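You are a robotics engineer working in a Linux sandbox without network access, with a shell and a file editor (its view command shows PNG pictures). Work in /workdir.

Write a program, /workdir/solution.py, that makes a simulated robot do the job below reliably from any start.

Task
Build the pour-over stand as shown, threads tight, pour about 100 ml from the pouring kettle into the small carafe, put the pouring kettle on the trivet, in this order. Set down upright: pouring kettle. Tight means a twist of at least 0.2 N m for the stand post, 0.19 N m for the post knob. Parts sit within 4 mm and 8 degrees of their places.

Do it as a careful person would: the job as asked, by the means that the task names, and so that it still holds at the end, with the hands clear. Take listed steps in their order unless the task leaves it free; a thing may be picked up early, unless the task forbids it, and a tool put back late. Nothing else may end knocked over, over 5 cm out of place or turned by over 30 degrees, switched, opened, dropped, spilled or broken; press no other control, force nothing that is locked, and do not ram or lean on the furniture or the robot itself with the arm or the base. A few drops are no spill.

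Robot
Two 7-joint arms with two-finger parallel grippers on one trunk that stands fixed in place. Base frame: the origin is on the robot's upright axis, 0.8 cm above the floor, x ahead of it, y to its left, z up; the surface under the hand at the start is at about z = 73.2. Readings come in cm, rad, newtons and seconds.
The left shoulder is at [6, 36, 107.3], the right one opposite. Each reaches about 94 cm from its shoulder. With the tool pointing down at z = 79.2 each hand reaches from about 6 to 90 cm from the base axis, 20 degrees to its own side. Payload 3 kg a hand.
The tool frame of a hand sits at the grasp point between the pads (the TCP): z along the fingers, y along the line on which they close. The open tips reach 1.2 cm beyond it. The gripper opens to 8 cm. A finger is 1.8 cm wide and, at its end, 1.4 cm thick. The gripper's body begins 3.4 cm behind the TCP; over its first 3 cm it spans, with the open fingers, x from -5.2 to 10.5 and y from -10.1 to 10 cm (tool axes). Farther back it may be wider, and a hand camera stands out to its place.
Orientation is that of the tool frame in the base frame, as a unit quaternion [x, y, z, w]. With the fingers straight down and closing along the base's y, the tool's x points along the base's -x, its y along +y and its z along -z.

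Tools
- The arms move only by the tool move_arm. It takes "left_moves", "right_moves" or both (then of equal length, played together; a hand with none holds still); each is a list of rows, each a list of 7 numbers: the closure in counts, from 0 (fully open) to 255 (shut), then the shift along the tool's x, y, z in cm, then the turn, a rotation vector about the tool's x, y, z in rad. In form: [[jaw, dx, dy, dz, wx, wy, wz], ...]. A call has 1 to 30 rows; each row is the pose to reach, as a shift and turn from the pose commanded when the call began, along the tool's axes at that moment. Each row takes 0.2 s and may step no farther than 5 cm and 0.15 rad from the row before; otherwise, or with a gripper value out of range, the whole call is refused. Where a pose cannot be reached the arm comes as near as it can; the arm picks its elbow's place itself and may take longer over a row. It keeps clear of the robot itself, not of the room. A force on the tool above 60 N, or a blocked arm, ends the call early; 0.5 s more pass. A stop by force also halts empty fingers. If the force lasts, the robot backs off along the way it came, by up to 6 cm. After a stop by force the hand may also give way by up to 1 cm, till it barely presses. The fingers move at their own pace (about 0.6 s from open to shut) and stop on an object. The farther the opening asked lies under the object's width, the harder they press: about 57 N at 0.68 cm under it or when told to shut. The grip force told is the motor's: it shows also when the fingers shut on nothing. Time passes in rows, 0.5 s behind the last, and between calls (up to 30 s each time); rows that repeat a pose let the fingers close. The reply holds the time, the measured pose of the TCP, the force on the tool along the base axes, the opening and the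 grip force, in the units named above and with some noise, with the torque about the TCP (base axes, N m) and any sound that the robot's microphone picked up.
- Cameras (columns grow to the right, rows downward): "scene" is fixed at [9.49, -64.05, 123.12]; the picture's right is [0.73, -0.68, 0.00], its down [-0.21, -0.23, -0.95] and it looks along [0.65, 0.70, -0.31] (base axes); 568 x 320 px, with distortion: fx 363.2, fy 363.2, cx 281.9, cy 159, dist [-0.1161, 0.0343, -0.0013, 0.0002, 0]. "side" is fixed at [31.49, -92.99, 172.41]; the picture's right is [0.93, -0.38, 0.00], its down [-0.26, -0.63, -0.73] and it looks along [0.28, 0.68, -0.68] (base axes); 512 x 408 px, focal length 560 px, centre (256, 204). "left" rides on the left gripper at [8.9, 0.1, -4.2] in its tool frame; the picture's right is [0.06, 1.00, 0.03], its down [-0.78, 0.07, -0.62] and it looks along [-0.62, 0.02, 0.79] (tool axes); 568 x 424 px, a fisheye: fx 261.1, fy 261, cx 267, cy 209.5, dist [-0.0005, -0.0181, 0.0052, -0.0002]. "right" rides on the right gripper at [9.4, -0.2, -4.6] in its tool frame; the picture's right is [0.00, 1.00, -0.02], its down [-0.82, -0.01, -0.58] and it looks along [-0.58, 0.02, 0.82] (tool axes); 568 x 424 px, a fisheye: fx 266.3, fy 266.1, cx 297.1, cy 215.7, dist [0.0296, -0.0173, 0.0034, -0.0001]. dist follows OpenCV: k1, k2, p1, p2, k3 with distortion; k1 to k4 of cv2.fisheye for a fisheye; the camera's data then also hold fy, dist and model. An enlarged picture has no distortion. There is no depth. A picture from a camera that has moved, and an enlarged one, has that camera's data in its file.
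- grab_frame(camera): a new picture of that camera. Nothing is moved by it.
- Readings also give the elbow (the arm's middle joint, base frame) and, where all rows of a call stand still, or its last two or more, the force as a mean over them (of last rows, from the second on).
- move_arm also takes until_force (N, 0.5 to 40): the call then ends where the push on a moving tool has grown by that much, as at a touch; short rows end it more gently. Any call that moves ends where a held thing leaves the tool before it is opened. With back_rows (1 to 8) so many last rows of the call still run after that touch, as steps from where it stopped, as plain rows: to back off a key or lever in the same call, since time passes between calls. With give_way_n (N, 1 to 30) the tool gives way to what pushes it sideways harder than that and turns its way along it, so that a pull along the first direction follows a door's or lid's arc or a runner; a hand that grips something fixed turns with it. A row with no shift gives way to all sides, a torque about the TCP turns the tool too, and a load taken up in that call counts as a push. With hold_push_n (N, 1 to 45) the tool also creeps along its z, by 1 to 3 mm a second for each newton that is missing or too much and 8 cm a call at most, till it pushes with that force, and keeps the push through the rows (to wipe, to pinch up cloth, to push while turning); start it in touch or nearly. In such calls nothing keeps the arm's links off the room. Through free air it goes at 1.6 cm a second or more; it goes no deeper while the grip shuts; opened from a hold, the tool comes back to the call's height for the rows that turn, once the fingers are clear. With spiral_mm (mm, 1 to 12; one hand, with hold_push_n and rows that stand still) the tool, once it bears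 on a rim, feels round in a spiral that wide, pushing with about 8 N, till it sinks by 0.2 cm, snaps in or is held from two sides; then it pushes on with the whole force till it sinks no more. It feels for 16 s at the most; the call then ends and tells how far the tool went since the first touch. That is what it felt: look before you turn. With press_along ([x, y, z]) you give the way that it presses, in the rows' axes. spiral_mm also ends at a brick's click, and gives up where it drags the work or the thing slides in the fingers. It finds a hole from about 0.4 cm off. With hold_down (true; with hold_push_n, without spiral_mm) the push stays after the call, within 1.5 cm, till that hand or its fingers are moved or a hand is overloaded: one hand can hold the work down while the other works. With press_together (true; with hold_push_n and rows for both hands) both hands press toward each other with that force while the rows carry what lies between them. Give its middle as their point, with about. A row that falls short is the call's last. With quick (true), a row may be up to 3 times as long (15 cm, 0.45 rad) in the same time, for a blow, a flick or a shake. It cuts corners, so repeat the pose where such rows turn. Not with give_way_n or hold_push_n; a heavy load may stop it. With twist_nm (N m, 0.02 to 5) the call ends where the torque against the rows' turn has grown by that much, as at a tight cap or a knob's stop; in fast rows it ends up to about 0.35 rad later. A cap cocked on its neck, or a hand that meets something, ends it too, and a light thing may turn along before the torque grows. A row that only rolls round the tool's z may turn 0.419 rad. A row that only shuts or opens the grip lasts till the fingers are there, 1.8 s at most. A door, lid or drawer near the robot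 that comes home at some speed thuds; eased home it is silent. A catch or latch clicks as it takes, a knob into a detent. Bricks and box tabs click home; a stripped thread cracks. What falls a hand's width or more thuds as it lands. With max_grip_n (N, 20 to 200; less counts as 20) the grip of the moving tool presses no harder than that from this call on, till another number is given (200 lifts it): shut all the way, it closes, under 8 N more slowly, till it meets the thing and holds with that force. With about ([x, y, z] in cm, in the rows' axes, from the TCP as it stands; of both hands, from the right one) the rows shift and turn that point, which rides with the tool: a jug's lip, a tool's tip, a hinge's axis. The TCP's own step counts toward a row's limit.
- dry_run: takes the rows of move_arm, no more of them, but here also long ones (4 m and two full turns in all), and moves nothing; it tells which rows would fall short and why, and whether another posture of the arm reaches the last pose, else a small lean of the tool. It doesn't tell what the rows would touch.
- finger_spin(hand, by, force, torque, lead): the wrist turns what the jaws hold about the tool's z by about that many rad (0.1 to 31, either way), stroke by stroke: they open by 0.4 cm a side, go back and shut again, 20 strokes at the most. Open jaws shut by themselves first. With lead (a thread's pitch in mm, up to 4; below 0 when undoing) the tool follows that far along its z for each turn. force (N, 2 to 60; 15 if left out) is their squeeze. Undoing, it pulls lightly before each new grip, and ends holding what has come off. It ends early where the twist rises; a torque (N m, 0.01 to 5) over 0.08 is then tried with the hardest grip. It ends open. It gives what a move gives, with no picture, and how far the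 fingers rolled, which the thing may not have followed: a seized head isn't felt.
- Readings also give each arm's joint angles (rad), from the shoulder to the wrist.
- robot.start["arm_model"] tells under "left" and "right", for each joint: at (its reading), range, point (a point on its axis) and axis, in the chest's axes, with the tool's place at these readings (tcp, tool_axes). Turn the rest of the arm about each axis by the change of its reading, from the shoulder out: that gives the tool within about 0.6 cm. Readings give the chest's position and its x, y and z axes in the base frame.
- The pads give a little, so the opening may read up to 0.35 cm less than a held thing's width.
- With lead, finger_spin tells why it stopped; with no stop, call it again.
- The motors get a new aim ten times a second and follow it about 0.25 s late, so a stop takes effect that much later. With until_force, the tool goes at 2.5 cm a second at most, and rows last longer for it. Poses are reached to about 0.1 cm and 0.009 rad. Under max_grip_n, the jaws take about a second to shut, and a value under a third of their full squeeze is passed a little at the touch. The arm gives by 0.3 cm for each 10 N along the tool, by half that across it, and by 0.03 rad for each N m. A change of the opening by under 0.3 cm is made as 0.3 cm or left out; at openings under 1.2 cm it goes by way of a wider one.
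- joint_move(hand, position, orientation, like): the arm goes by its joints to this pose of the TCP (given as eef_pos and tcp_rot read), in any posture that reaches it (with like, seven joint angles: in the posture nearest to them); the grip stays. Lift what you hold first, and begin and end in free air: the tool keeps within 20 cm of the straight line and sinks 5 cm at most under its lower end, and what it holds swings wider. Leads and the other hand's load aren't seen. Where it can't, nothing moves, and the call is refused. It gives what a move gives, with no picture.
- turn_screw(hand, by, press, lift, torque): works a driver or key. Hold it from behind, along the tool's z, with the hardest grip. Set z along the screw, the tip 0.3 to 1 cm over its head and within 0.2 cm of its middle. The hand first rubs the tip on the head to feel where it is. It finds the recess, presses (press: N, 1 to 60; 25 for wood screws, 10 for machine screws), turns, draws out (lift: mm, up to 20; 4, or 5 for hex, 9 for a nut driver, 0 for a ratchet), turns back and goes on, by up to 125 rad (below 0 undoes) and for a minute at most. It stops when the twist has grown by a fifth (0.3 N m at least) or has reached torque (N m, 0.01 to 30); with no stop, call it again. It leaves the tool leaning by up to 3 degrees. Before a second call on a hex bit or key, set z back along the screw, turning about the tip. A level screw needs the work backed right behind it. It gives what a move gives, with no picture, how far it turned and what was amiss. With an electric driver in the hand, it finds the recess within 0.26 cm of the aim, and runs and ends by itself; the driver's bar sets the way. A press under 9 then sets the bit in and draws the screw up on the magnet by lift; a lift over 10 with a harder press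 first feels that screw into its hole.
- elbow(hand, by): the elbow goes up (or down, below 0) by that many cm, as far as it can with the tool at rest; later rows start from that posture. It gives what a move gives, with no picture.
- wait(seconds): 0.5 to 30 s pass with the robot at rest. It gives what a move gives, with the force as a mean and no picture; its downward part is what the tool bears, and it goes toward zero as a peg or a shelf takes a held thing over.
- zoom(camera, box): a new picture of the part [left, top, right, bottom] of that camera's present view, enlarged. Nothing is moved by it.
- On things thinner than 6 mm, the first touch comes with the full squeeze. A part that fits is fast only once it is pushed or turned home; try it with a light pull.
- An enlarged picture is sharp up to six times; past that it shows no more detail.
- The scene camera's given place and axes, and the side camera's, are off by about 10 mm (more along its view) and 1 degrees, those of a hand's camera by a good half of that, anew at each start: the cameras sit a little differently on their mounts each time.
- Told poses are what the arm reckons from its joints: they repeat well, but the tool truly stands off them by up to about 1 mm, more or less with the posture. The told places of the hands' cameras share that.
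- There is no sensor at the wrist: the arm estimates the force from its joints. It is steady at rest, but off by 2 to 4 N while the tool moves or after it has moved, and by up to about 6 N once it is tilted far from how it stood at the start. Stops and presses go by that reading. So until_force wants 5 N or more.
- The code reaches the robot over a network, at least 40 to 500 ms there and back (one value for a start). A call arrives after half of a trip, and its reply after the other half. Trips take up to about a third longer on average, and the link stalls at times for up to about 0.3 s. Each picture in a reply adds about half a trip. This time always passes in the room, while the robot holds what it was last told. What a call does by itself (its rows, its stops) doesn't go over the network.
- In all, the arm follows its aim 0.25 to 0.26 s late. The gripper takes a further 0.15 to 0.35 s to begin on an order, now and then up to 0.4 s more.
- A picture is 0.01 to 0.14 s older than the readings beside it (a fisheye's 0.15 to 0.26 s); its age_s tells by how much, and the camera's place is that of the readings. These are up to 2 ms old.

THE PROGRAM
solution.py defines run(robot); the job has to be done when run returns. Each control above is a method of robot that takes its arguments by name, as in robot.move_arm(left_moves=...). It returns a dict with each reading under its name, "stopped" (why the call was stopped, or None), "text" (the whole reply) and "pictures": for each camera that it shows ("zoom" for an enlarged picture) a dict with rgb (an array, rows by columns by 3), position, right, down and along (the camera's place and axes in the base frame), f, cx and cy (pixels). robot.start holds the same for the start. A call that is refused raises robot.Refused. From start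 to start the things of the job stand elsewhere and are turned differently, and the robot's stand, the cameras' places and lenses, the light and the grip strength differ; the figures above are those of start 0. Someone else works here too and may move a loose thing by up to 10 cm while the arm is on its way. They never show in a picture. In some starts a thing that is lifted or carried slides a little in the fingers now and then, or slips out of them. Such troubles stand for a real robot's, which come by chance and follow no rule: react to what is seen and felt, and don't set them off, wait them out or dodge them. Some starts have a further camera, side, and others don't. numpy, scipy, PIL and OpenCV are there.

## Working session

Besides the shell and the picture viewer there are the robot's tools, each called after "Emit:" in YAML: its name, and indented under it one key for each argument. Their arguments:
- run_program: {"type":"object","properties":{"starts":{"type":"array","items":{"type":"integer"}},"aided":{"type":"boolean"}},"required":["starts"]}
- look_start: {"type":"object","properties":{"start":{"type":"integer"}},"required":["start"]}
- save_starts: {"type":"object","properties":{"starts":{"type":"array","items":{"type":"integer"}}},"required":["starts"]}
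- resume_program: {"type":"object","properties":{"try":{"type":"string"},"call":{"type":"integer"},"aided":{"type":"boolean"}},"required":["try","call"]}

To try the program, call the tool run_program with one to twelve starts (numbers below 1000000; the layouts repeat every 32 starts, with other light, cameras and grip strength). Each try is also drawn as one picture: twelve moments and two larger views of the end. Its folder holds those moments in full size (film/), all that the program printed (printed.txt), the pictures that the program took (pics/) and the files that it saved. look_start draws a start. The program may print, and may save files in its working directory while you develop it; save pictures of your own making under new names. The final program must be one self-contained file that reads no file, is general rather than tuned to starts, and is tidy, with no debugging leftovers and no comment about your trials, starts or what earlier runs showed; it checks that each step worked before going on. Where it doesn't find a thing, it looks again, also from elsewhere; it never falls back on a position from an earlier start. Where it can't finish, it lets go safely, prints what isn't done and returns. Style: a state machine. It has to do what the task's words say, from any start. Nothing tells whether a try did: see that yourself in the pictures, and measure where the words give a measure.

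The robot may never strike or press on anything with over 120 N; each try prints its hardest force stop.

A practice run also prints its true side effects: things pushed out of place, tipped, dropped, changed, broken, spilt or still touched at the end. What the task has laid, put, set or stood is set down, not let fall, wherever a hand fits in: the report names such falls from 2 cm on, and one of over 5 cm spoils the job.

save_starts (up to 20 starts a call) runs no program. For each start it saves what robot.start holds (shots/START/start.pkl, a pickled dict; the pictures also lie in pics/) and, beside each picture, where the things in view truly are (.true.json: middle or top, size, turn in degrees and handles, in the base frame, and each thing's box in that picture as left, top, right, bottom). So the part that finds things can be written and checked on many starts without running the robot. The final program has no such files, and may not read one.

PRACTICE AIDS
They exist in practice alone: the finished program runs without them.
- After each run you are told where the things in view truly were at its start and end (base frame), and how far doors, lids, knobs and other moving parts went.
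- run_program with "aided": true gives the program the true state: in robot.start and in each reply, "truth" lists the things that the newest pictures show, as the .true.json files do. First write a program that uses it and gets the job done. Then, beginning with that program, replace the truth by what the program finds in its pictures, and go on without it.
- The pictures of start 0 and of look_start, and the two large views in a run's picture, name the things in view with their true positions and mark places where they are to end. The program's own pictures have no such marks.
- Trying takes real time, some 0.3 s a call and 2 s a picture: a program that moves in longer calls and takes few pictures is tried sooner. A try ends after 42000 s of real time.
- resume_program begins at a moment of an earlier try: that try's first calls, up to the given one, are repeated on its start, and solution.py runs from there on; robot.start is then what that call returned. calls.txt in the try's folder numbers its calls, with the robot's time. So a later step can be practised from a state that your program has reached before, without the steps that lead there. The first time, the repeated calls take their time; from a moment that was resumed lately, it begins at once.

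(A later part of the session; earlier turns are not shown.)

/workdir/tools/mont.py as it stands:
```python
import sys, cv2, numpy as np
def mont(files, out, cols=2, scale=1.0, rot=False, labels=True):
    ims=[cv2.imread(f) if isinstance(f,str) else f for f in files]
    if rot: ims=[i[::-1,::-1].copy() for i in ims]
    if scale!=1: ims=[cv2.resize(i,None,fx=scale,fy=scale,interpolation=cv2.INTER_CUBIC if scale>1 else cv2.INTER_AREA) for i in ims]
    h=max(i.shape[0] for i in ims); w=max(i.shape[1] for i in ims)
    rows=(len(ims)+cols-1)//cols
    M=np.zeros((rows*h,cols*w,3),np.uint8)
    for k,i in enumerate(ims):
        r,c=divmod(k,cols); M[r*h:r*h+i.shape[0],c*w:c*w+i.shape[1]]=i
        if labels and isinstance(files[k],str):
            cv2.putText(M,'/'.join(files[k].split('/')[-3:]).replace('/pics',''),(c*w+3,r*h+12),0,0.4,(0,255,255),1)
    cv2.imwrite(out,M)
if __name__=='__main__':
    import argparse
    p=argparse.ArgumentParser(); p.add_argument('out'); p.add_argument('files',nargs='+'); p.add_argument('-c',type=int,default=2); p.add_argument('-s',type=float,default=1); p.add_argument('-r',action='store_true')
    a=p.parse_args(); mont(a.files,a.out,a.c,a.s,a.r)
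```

View /workdir/tmp/a.png

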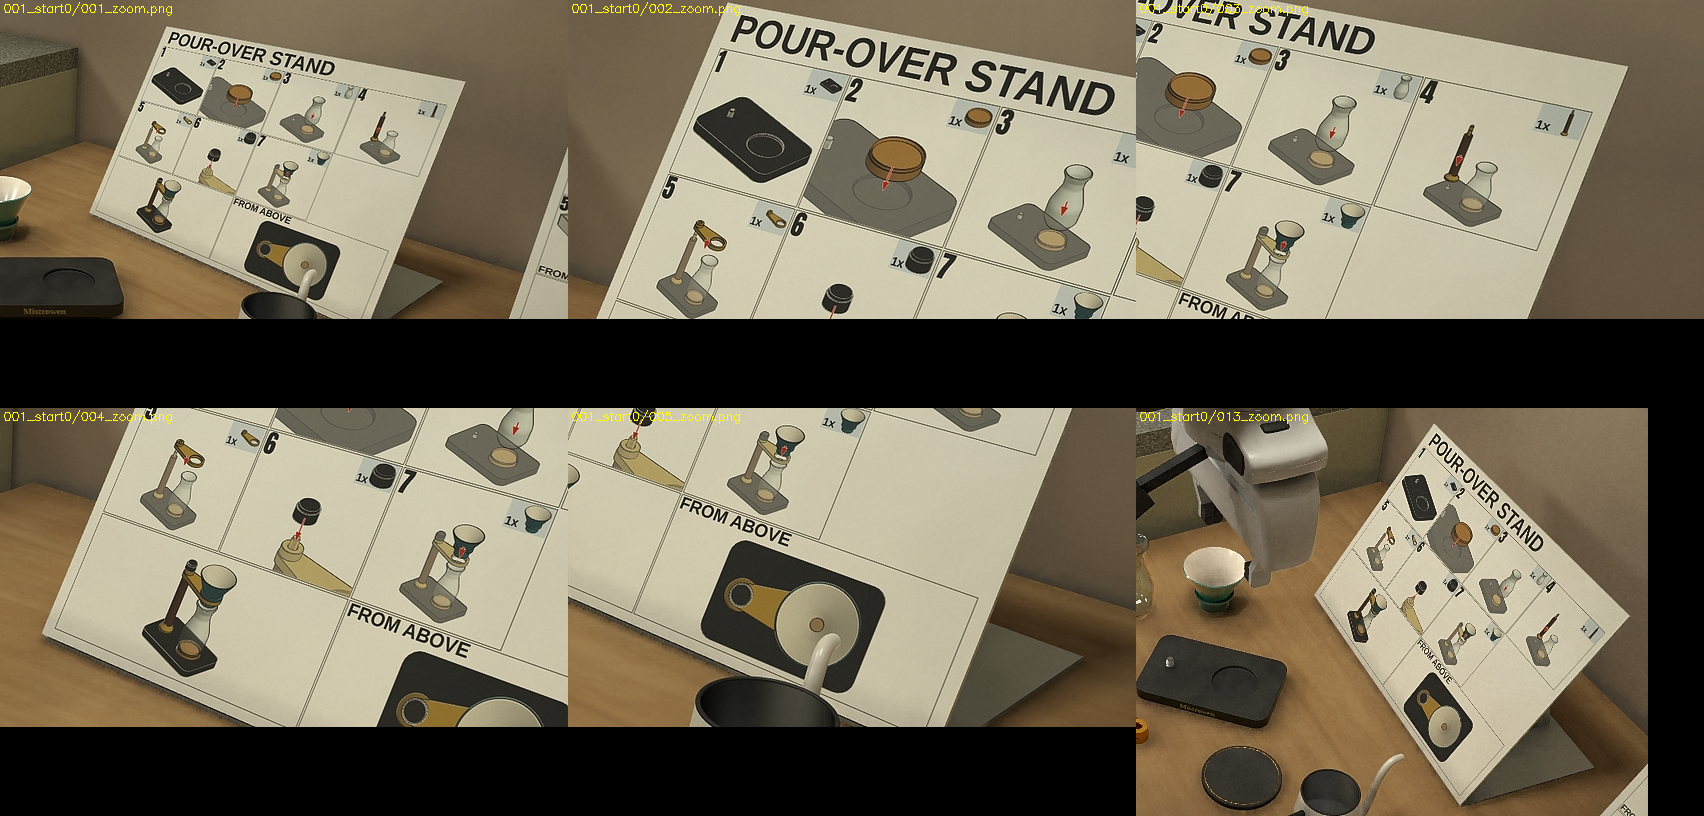

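View /workdir/tmp/b.png

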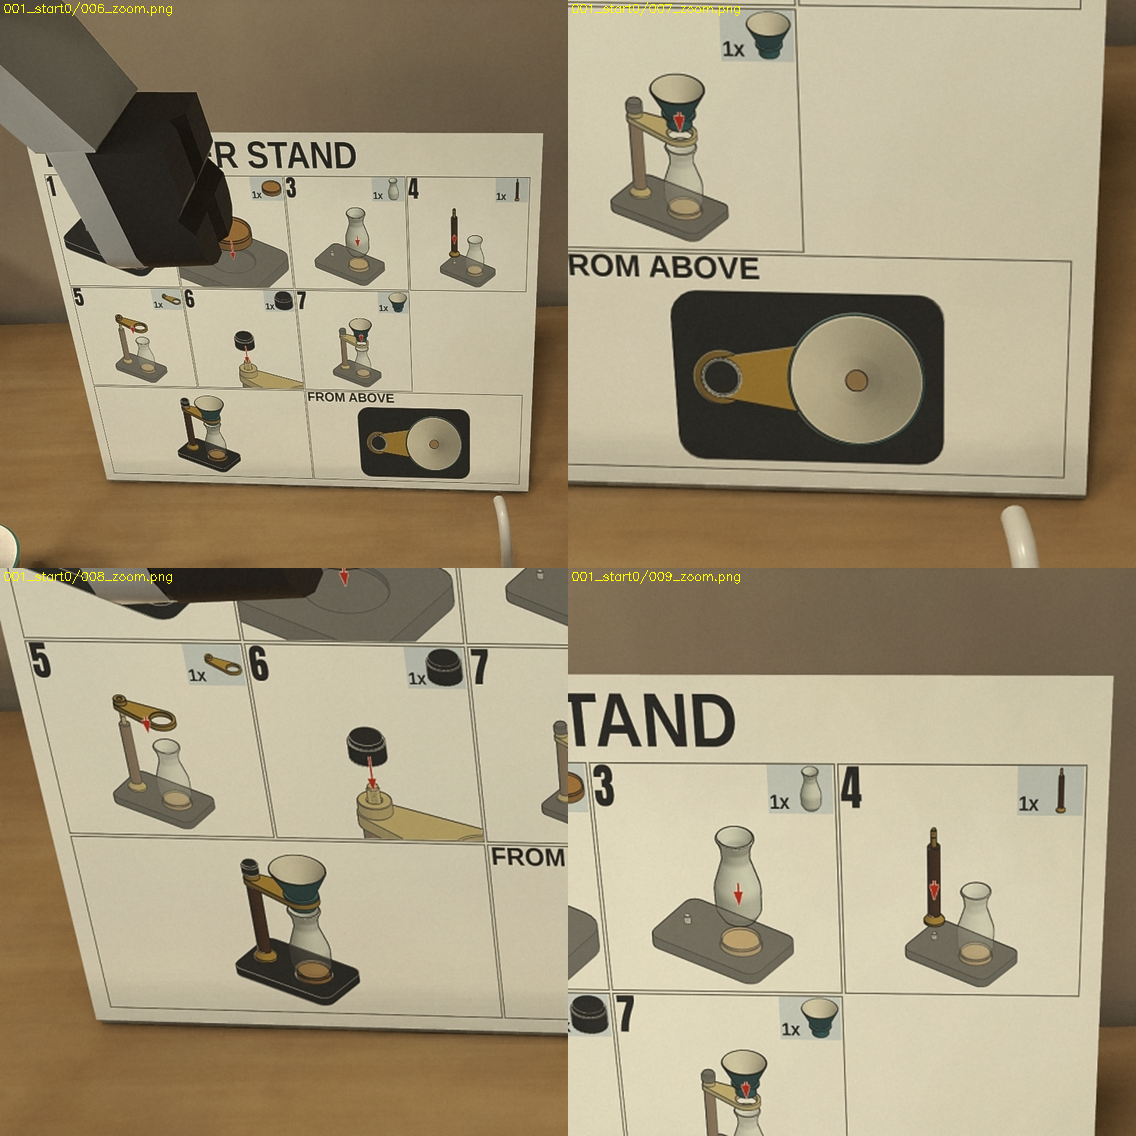

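View /workdir/tmp/c.png

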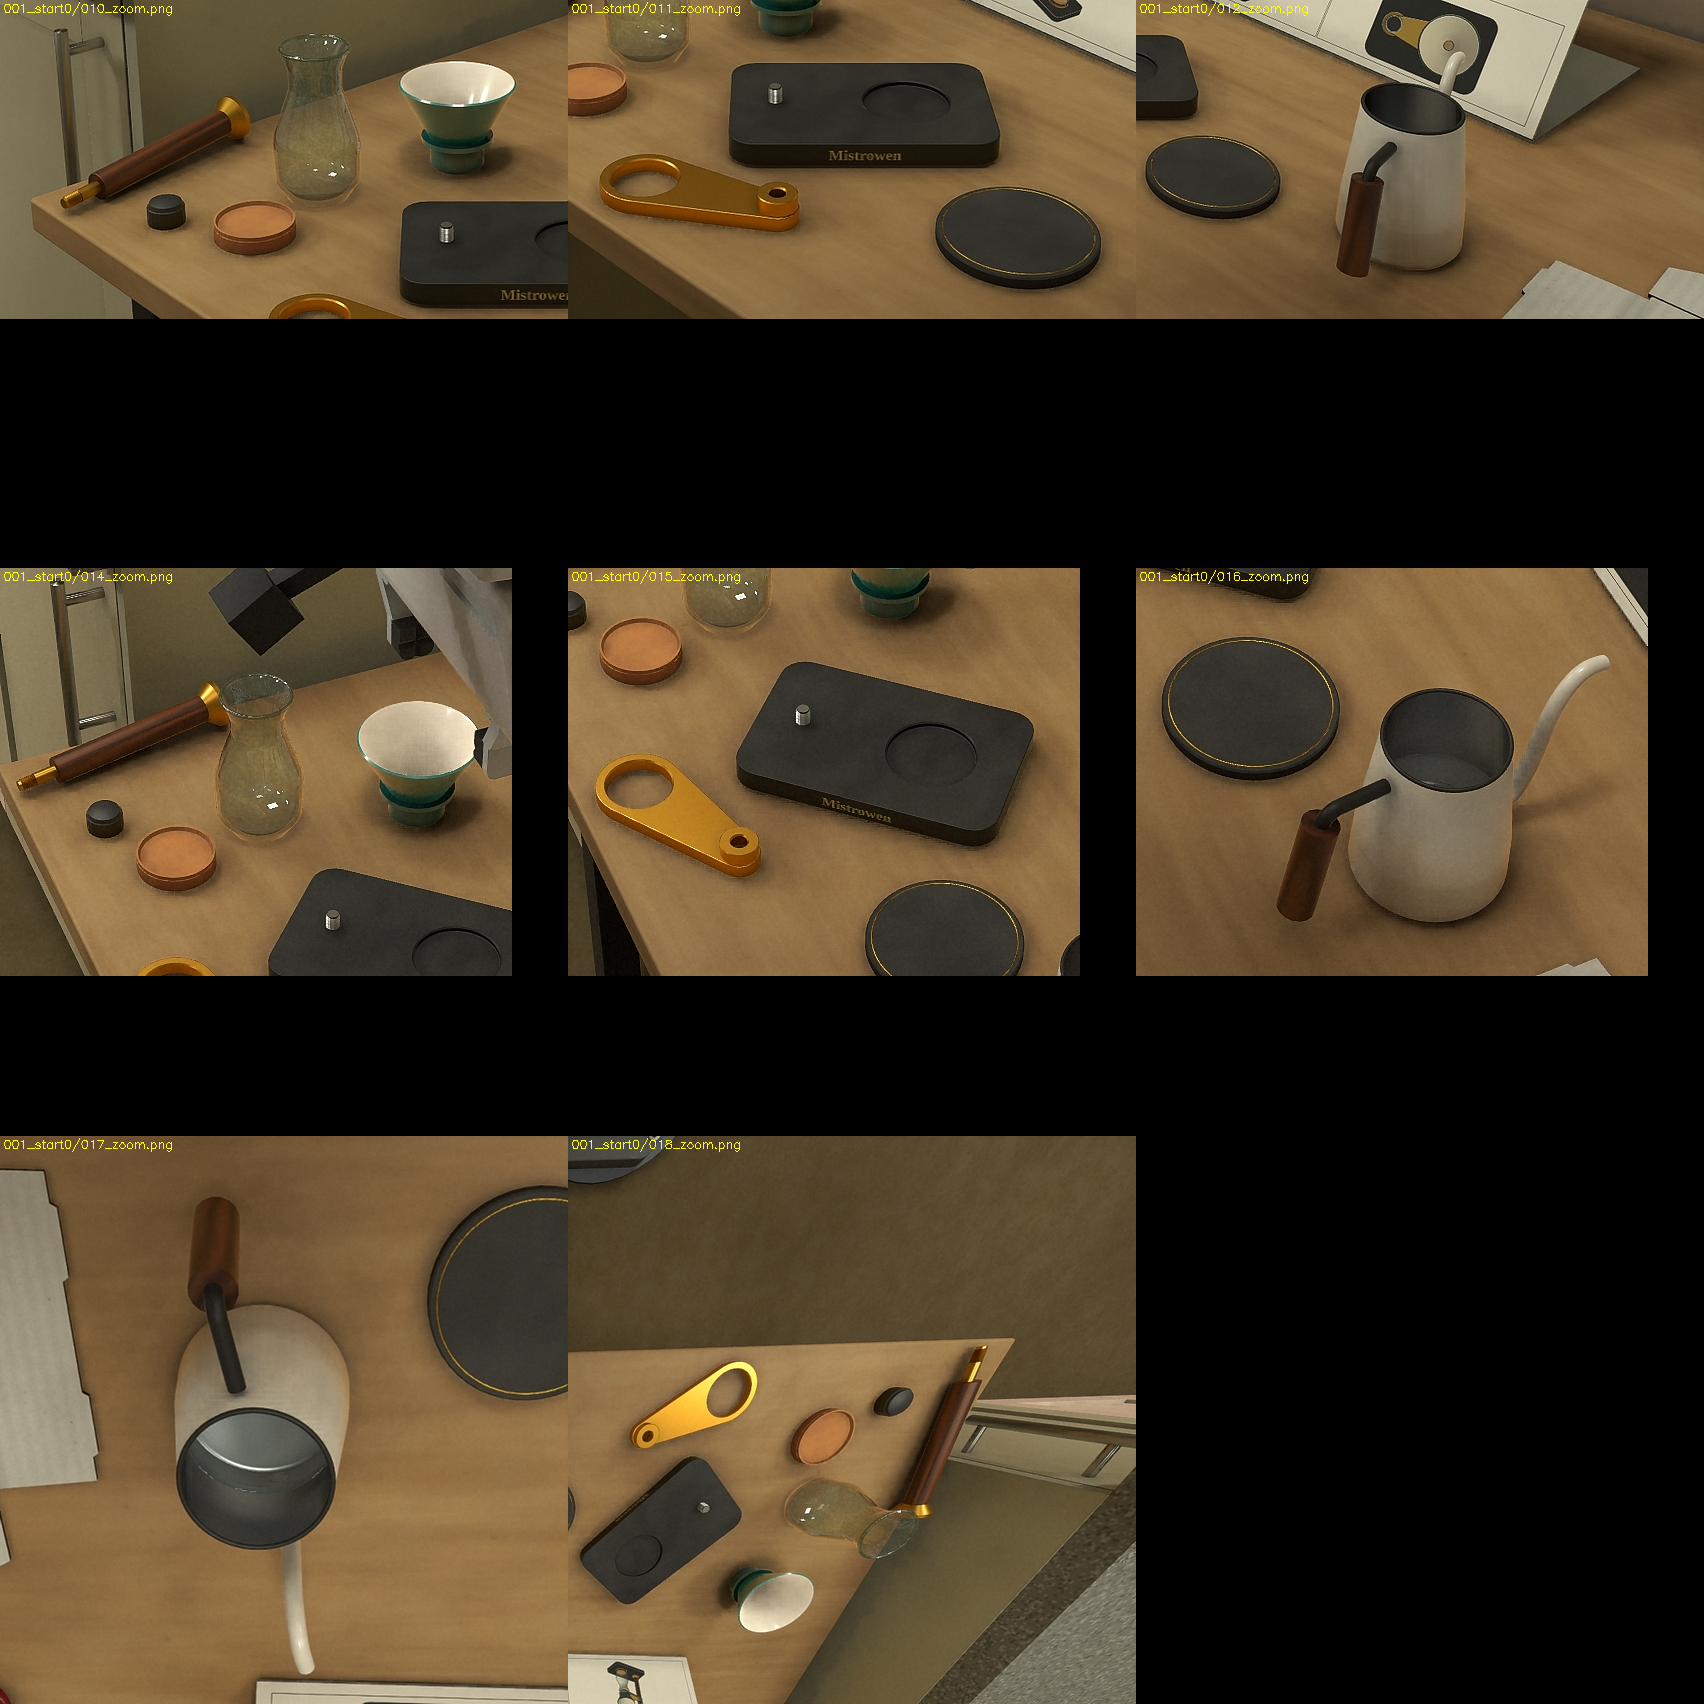

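```bash
cd /workdir; python3 tools/mont.py tmp/a.png shots/{0,1,2,3,4,5,6,7,8,9,10,11,12,13,14}/pics/000_scene.png -c 3; python3 - <<'EOF'
import json,pickle,glob
for s in range(16):
    st=pickle.load(open(f'shots/{s}/start.pkl','rb'))
    T={}
    for f in glob.glob(f'shots/{s}/pics/*.true.json'):
        for t in json.load(open(f))['things']: T[t['name']]=t
    print(s, st['left_eef_pos'], st['right_eef_pos'], st['chest position'], list(st['pictures']), st['pictures']['scene']['position'])
    for n in ['cork pad','small carafe','brass arm','cone dripper','stand post','post knob','pouring kettle','trivet']:
        t=T.get(n)
        if t: print('   ',n[:9],t.get('centre',t.get('top')),t['size'],t['yaw'],t.get('tilt'),t.get('handles',''))
EOF
```

```text
0 [62.07, 24.96, 122.78] [63.32, -29.41, 119.49] [-0.0, -0.01, 107.3] ['scene', 'right', 'left', 'side'] [  9.49 -64.05 123.12]
    cork pad [62.5, 13.9, 73.9] [6.0, 6.0, 1.4] -75.0 0 
    small car [70.0, 16.1, 79.3] [6.7, 6.5, 12.3] -132.0 0 
    brass arm [59.6, -2.7, 74.2] [13.6, 5.9, 2.0] 116.0 0 
    cone drip [81.8, 12.9, 76.7] [9.4, 9.2, 7.1] -177.0 0 
    stand pos [62.6, 27.8, 74.6] [3.8, 3.8, 17.9] -170.0 93 
    post knob [58.8, 20.1, 74.1] [2.8, 2.8, 1.9] -63.0 0 
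    pouring k [76.2, -31.9, 78.3] [20.8, 8.4, 10.2] -170.0 0 [[67.5, -33.5, 78.7]]
    trivet [71.3, -19.2, 73.9] [9.2, 9.2] 174.0 None 
1 [43.15, 34.32, 116.57] [59.55, -12.23, 117.96] [-0.0, 0.01, 107.3] ['scene', 'right', 'left', 'side'] [ 27.27 -58.16 125.56]
    cork pad [66.8, 25.3, 73.9] [6.0, 6.0, 1.4] -93.0 0 
    small car [73.5, 40.3, 79.4] [6.7, 6.5, 12.3] -32.0 0 
    brass arm [67.0, 9.7, 74.2] [13.6, 5.9, 2.0] -76.0 0 
    cone drip [89.3, 29.6, 76.8] [9.4, 9.2, 7.1] -49.0 0 
    stand pos [72.3, 32.6, 74.7] [3.8, 3.8, 17.9] 141.0 93 
    post knob [60.7, 35.6, 74.2] [2.8, 2.8, 1.9] 170.0 0 
    pouring k [79.8, -18.2, 78.4] [20.8, 8.4, 10.2] -162.0 0 [[71.4, -20.8, 78.7]]
    trivet [71.8, -7.5, 74.0] [9.2, 9.2] -155.0 None 
2 [54.23, 30.98, 121.35] [53.33, -25.7, 124.43] [0.0, 0.0, 107.28] ['scene', 'right', 'left', 'side'] [ 24.01 -61.12 133.  ]
    cork pad [81.1, 22.1, 75.1] [6.0, 6.0, 1.4] 99.0 0 
    small car [71.6, 21.5, 80.6] [6.7, 6.5, 12.3] -105.0 0 
    brass arm [60.2, 0.7, 75.4] [13.6, 5.9, 2.0] -90.0 0 
    cone drip [81.3, 12.2, 78.0] [9.4, 9.2, 7.1] 119.0 0 
    stand pos [61.4, 26.7, 75.7] [3.8, 3.8, 17.9] 152.0 93 
    post knob [58.4, 12.8, 75.4] [2.8, 2.8, 1.9] -38.0 0 
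    pouring k [81.5, -25.2, 79.5] [20.8, 8.4, 10.2] 174.0 0 [[72.7, -24.2, 79.9]]
    trivet [61.4, -20.0, 75.1] [9.2, 9.2] -160.0 None 
3 [41.86, 31.69, 118.07] [55.69, -6.07, 123.36] [-0.01, -0.0, 107.31] ['scene', 'right', 'left', 'side'] [ 50.2  -69.57 121.21]
    cork pad [64.7, 41.9, 75.6] [6.0, 6.0, 1.4] 124.0 0 
    small car [67.3, 27.8, 81.0] [6.7, 6.5, 12.3] 48.0 0 
    brass arm [61.8, 12.7, 75.9] [13.6, 5.9, 2.0] -87.0 0 
    cone drip [74.9, 44.2, 78.4] [9.4, 9.2, 7.1] -90.0 0 
    stand pos [52.1, 42.1, 76.2] [3.8, 3.8, 17.9] 61.0 93 
    post knob [54.9, 34.0, 75.8] [2.8, 2.8, 1.9] -155.0 0 
    pouring k [79.1, -12.0, 80.0] [20.8, 8.4, 10.2] 114.0 0 [[75.6, -3.9, 80.4]]
    trivet [63.7, -2.0, 75.6] [9.2, 9.2] -179.0 None 
4 [61.82, 26.45, 122.58] [46.38, -14.28, 124.47] [0.0, 0.02, 107.3] ['scene', 'right', 'left', 'side'] [ 37.04 -76.56 121.3 ]
    cork pad [67.6, 12.4, 75.4] [6.0, 6.0, 1.4] -108.0 0 
    small car [70.7, 28.1, 80.9] [6.7, 6.5, 12.3] 96.0 0 
    brass arm [62.8, -1.0, 75.7] [13.6, 5.9, 2.0] -106.0 0 
    cone drip [84.6, 13.8, 78.3] [9.4, 9.2, 7.1] -122.0 0 
    stand pos [75.2, 14.9, 76.1] [3.8, 3.8, 17.9] -38.0 93 
    post knob [82.7, 25.7, 75.7] [2.8, 2.8, 1.9] -4.0 0 
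    pouring k [72.4, -28.9, 79.8] [20.8, 8.4, 10.2] -35.0 0 [[79.6, -33.9, 80.2]]
    trivet [62.1, -14.9, 75.4] [9.2, 9.2] -178.0 None 
5 [48.9, 31.27, 118.3] [53.32, -18.35, 119.8] [0.0, 0.0, 107.28] ['scene', 'right', 'left', 'side'] [ 40.86  84.11 128.07]
    cork pad [59.7, 18.9, 74.9] [6.0, 6.0, 1.4] -106.0 0 
    small car [61.8, 36.4, 80.3] [6.7, 6.5, 12.3] -125.0 0 
    brass arm [56.7, 7.5, 75.2] [13.6, 5.9, 2.0] -70.0 0 
    cone drip [70.3, 22.7, 77.8] [9.4, 9.2, 7.1] 102.0 0 
    stand pos [84.3, 22.6, 75.6] [3.8, 3.8, 17.9] 54.0 93 
    post knob [59.0, 26.8, 75.1] [2.8, 2.8, 1.9] 11.0 0 
    pouring k [65.4, -24.3, 79.3] [20.8, 8.4, 10.2] 9.0 0 [[74.1, -22.9, 79.7]]
    trivet [60.0, -9.5, 74.9] [9.2, 9.2] 167.0 None 
6 [51.78, 19.55, 121.75] [64.43, -25.73, 121.93] [-0.0, 0.01, 107.3] ['scene', 'right', 'left', 'side'] [  9.36 -60.79 114.44]
    cork pad [63.3, 16.2, 74.2] [6.0, 6.0, 1.4] 178.0 0 
    small car [84.6, 28.1, 79.6] [6.7, 6.5, 12.3] 121.0 0 
    brass arm [63.9, 2.7, 74.5] [13.6, 5.9, 2.0] -95.0 0 
    cone drip [85.0, 15.5, 77.0] [9.4, 9.2, 7.1] -131.0 0 
    stand pos [73.3, 28.0, 74.9] [3.8, 3.8, 17.9] 27.0 93 
    post knob [70.3, 12.2, 74.4] [2.8, 2.8, 1.9] 2.0 0 
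    pouring k [76.1, -29.2, 78.6] [20.8, 8.4, 10.2] -6.0 0 [[84.9, -30.1, 79.0]]
    trivet [63.6, -15.4, 74.2] [9.2, 9.2] -170.0 None 
7 [47.02, 32.91, 124.01] [58.42, -11.74, 119.29] [0.0, 0.01, 107.32] ['scene', 'right', 'left', 'side'] [ 41.32 -80.8  122.03]
    cork pad [52.7, 18.4, 75.3] [6.0, 6.0, 1.4] -60.0 0 
    small car [59.6, 27.1, 80.8] [6.7, 6.5, 12.3] 109.0 0 
    brass arm [57.6, 5.7, 75.6] [13.6, 5.9, 2.0] -65.0 0 
    cone drip [72.7, 29.4, 78.2] [9.4, 9.2, 7.1] -89.0 0 
    stand pos [69.3, 36.7, 75.9] [3.8, 3.8, 17.9] -129.0 93 
    post knob [67.1, 18.3, 75.6] [2.8, 2.8, 1.9] 158.0 0 
    pouring k [69.1, -24.8, 79.8] [20.8, 8.4, 10.2] 7.0 0 [[77.9, -23.8, 80.1]]
    trivet [63.6, -10.5, 75.0] [10.0, 10.0, 0.8] -77.0 0 
8 [43.81, 54.27, 117.54] [43.59, -39.44, 121.06] [-0.01, 0.0, 107.3] ['scene', 'right', 'left', 'side'] [ 23.69 131.46 120.52]
    cork pad [63.4, -7.0, 74.0] [6.0, 6.0, 1.4] -89.0 0 
    small car [67.0, 5.3, 79.5] [6.7, 6.5, 12.3] -16.0 0 
    brass arm [58.6, -17.2, 74.3] [13.6, 5.9, 2.0] -96.0 0 
    cone drip [85.3, -9.8, 76.9] [9.4, 9.2, 7.1] -164.0 0 
    stand pos [72.0, -9.6, 74.7] [3.8, 3.8, 17.9] 28.0 93 
    post knob [61.5, 1.0, 74.3] [2.8, 2.8, 1.9] -115.0 0 
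    pouring k [58.5, -51.6, 78.4] [20.8, 8.4, 10.2] 9.0 0 [[67.2, -50.2, 78.8]]
    trivet [56.0, -34.2, 74.0] [9.2, 9.2] 147.0 None 
9 [52.36, 12.52, 121.27] [51.47, -37.76, 121.65] [-0.0, 0.02, 107.3] ['scene', 'right', 'left', 'side'] [ 31.39 -96.41 128.65]
    cork pad [60.9, -3.4, 75.6] [6.0, 6.0, 1.4] -94.0 0 
    small car [71.5, 6.7, 81.1] [6.7, 6.5, 12.3] 127.0 0 
    brass arm [57.9, -15.1, 75.9] [13.6, 5.9, 2.0] -98.0 0 
    cone drip [87.2, -0.7, 78.5] [9.4, 9.2, 7.1] 92.0 0 
    stand pos [67.4, -2.2, 76.4] [3.8, 3.8, 17.9] -33.0 93 
    post knob [59.4, 9.4, 75.9] [2.8, 2.8, 1.9] -79.0 0 
    pouring k [73.1, -45.7, 80.1] [20.8, 8.4, 10.2] 112.0 0 [[69.7, -37.5, 80.4]]
    trivet [58.0, -33.1, 75.7] [9.2, 9.2] -178.0 None 
10 [46.12, 32.12, 117.64] [57.51, -8.6, 115.71] [-0.0, 0.01, 107.29] ['scene', 'right', 'left', 'side'] [ 43.83 -61.19 127.36]
    cork pad [54.7, 26.9, 74.7] [6.0, 6.0, 1.4] -76.0 0 
    small car [76.6, 37.3, 80.2] [6.7, 6.5, 12.3] -38.0 0 
    brass arm [58.3, 14.7, 75.0] [13.6, 5.9, 2.0] -75.0 0 
    cone drip [71.3, 48.0, 77.6] [9.4, 9.2, 7.1] -47.0 0 
    stand pos [51.6, 42.5, 75.4] [3.8, 3.8, 17.9] 131.0 93 
    post knob [69.7, 35.9, 75.0] [2.8, 2.8, 1.9] -145.0 0 
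    pouring k [72.8, -8.3, 79.1] [20.8, 8.4, 10.2] -158.0 0 [[64.6, -11.6, 79.5]]
    trivet [64.6, 0.1, 74.4] [10.0, 10.0, 0.8] -78.0 0 
11 [43.93, 43.73, 114.38] [52.95, -2.66, 117.98] [-0.0, 0.01, 107.3] ['scene', 'right', 'left', 'side'] [ 59.57 -61.44 125.23]
    cork pad [61.7, 36.0, 74.9] [6.0, 6.0, 1.4] -94.0 0 
    small car [70.4, 48.7, 80.4] [6.7, 6.5, 12.3] 112.0 0 
    brass arm [53.3, 37.4, 75.2] [13.6, 5.9, 2.0] 113.0 0 
    cone drip [72.5, 34.4, 77.8] [9.4, 9.2, 7.1] -75.0 0 
    stand pos [58.9, 48.2, 75.4] [3.8, 3.8, 17.9] -33.0 88 
    post knob [82.3, 21.4, 75.1] [2.8, 2.8, 1.9] -123.0 0 
    pouring k [71.3, -10.7, 79.3] [20.8, 8.4, 10.2] -168.0 0 [[62.6, -12.5, 79.7]]
    trivet [62.1, 1.5, 74.6] [10.0, 10.0, 0.8] -99.0 0 
12 [50.79, 19.01, 121.01] [58.64, -29.68, 118.89] [-0.0, -0.01, 107.31] ['scene', 'right', 'left', 'side'] [ 43.85 -84.85 118.31]
    cork pad [81.0, 20.3, 74.9] [6.0, 6.0, 1.4] -89.0 0 
    small car [62.2, 14.9, 80.3] [6.7, 6.5, 12.3] -69.0 0 
    brass arm [58.1, -6.2, 75.2] [13.6, 5.9, 2.0] -99.0 0 
    cone drip [73.9, 12.5, 77.7] [9.4, 9.2, 7.1] -115.0 0 
    stand pos [57.1, 26.0, 75.3] [3.8, 3.8, 17.9] 89.0 90 
    post knob [82.6, 11.6, 75.1] [2.8, 2.8, 1.9] 105.0 0 
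    pouring k [75.4, -34.0, 79.3] [20.8, 8.4, 10.2] 176.0 0 [[66.5, -33.4, 79.7]]
    trivet [58.0, -22.3, 74.6] [10.0, 10.0, 0.8] -84.0 0 
13 [53.78, 32.54, 118.45] [52.35, -13.56, 115.38] [0.01, -0.02, 107.31] ['scene', 'right', 'left', 'side'] [ 18.62 -73.17 111.79]
    cork pad [78.7, 22.2, 75.4] [6.0, 6.0, 1.4] -175.0 0 
    small car [72.4, 31.1, 80.8] [6.7, 6.5, 12.3] -115.0 0 
    brass arm [62.3, 2.3, 75.7] [13.6, 5.9, 2.0] -68.0 0 
    cone drip [88.9, 13.0, 78.2] [9.4, 9.2, 7.1] -4.0 0 
    stand pos [67.9, 23.9, 76.1] [3.8, 3.8, 17.9] 113.0 93 
    post knob [92.4, 31.0, 75.6] [2.8, 2.8, 1.9] 142.0 0 
    pouring k [83.1, -28.5, 79.8] [20.8, 8.4, 10.2] -12.0 0 [[91.7, -30.4, 80.2]]
    trivet [65.1, -14.7, 75.1] [10.0, 10.0, 0.8] -98.0 0 
14 [48.04, 24.69, 113.36] [57.27, -17.99, 117.21] [-0.01, 0.01, 107.3] ['scene', 'right', 'left', 'side'] [  8.63  52.43 128.9 ]
    cork pad [60.8, 10.4, 74.3] [6.0, 6.0, 1.4] -88.0 0 
    small car [80.1, 25.2, 79.8] [6.7, 6.5, 12.3] -1.0 0 
    brass arm [63.2, -2.1, 74.6] [13.6, 5.9, 2.0] -110.0 0 
    cone drip [82.3, 13.4, 77.2] [9.4, 9.2, 7.1] -85.0 0 
    stand pos [67.1, 27.4, 74.7] [3.8, 3.8, 17.9] 139.0 90 
    post knob [59.9, 17.7, 74.6] [2.8, 2.8, 1.9] -142.0 0 
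    pouring k [77.4, -33.1, 78.7] [20.8, 8.4, 10.2] -95.0 0 [[76.6, -41.9, 79.1]]
    trivet [63.0, -20.4, 74.0] [10.0, 10.0, 0.8] -96.0 0 
15 [58.22, 35.88, 121.15] [50.08, -11.63, 117.49] [-0.01, -0.0, 107.3] ['scene', 'right', 'left', 'side'] [ 31.42  73.62 129.08]
    cork pad [67.7, 17.8, 74.2] [6.0, 6.0, 1.4] -78.0 0 
    small car [92.3, 29.6, 79.6] [6.7, 6.5, 12.3] -141.0 0 
    brass arm [63.4, 5.8, 74.5] [13.6, 5.9, 2.0] -115.0 0 
    cone drip [85.6, 20.4, 77.0] [9.4, 9.2, 7.1] 85.0 0 
    stand pos [74.7, 27.4, 74.9] [3.8, 3.8, 17.9] -96.0 93 
    post knob [69.6, 28.4, 74.4] [2.8, 2.8, 1.9] -89.0 0 
    pouring k [74.3, -24.7, 78.6] [20.8, 8.4, 10.2] -166.0 0 [[65.7, -26.9, 79.0]]
    trivet [62.4, -11.6, 74.2] [9.2, 9.2] 166.0 None 
```

View /workdir/tmp/a.png

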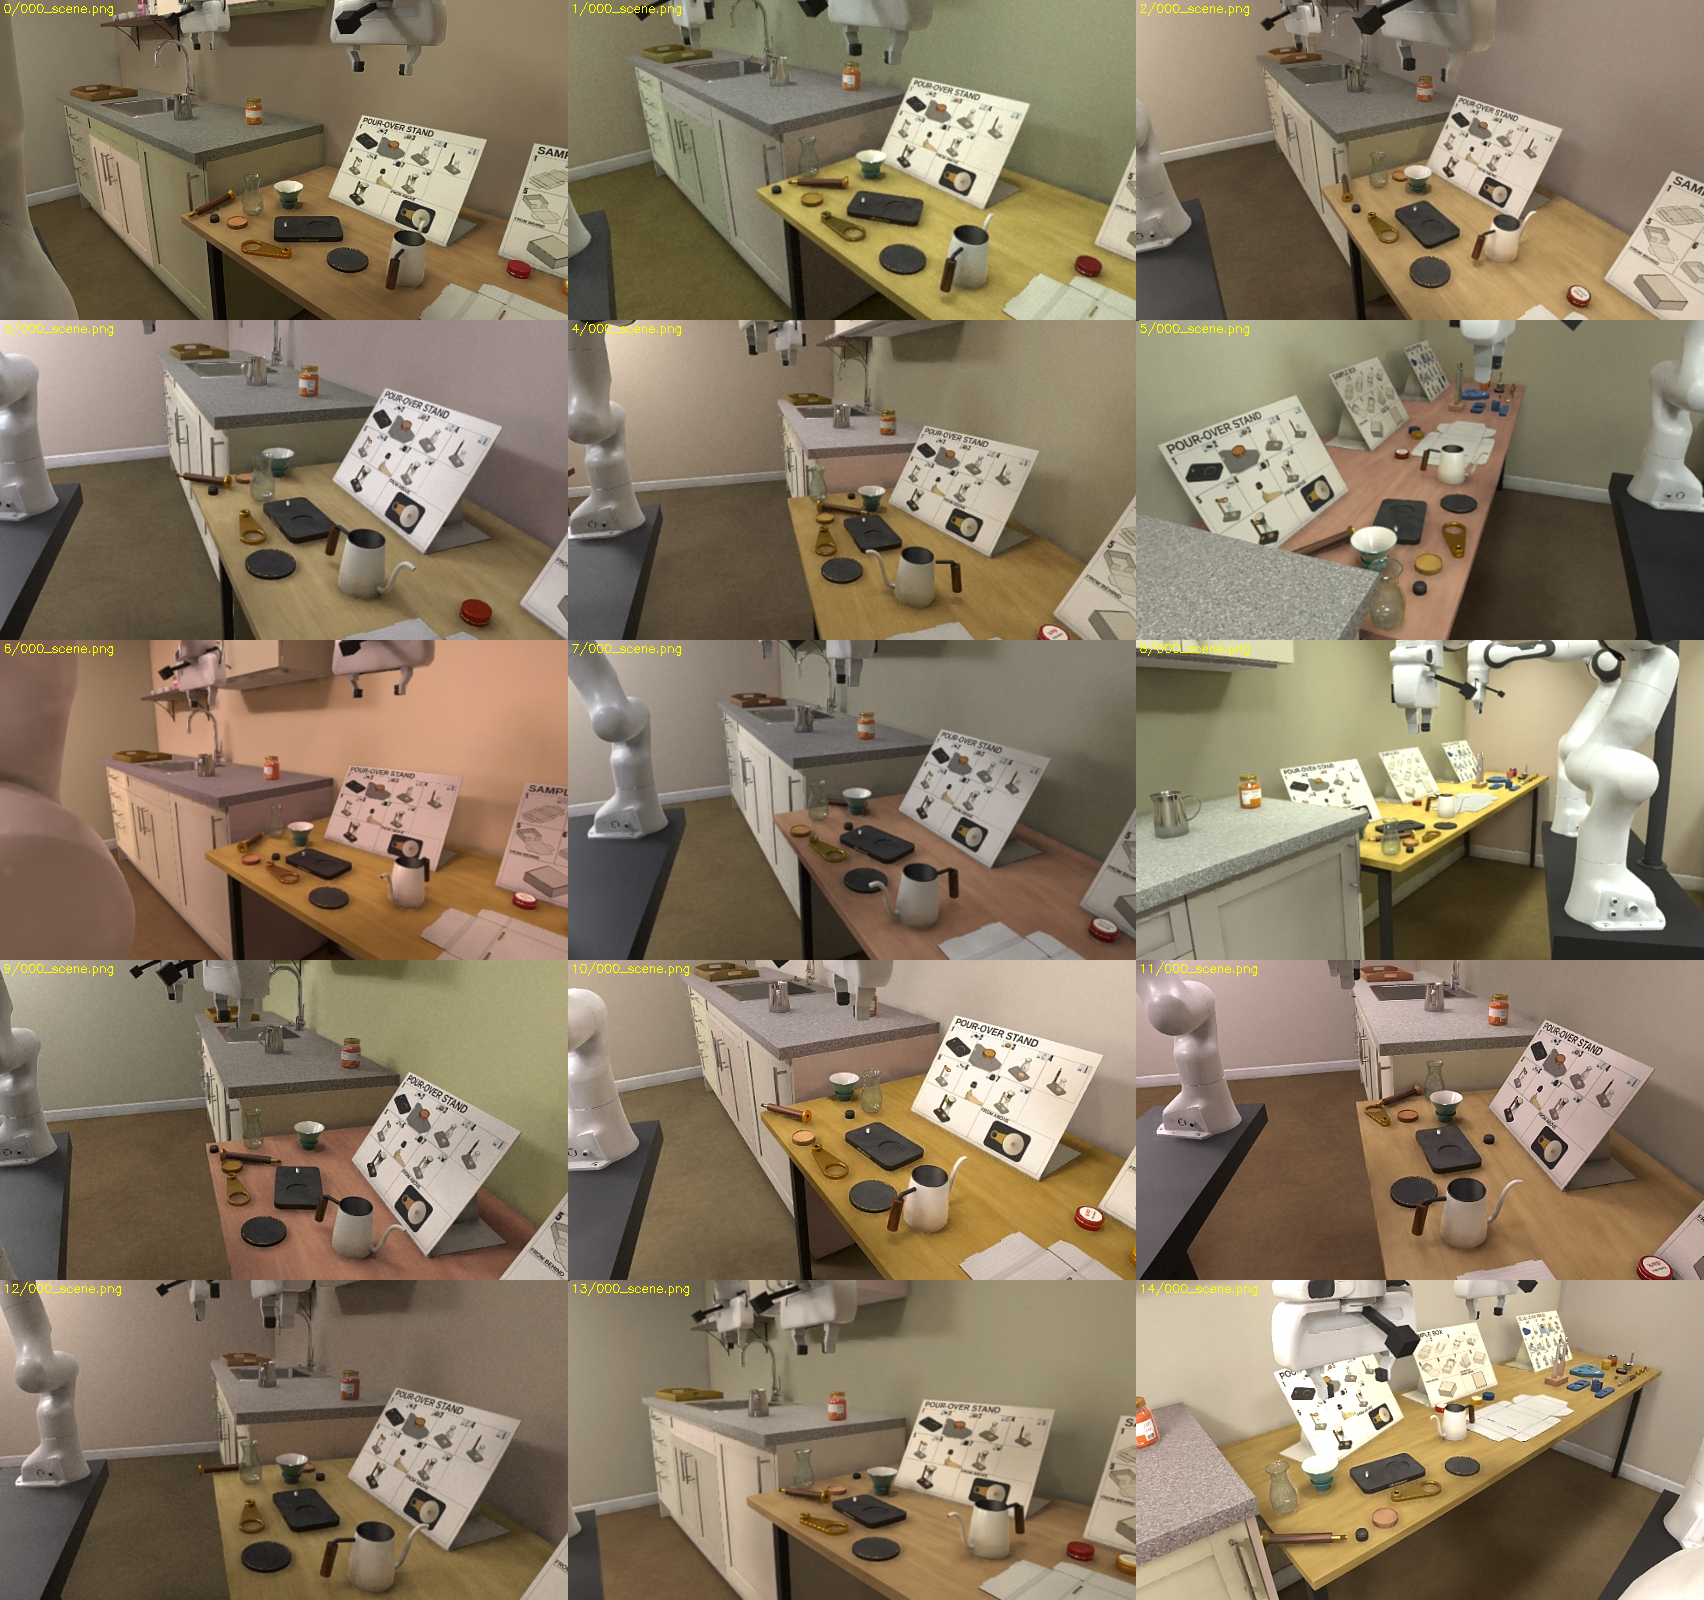

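```bash
cd /workdir; python3 tools/mont.py tmp/a.png shots/{1,2,3,4,5,6,7,8,9,10,11,12}/pics/000_left.png -c 3;python3 tools/mont.py tmp/b.png shots/{1,3,4,5,6,8,9,10,11,13,14,15}/pics/000_right.png -c 3
```

```text
(no output)
```

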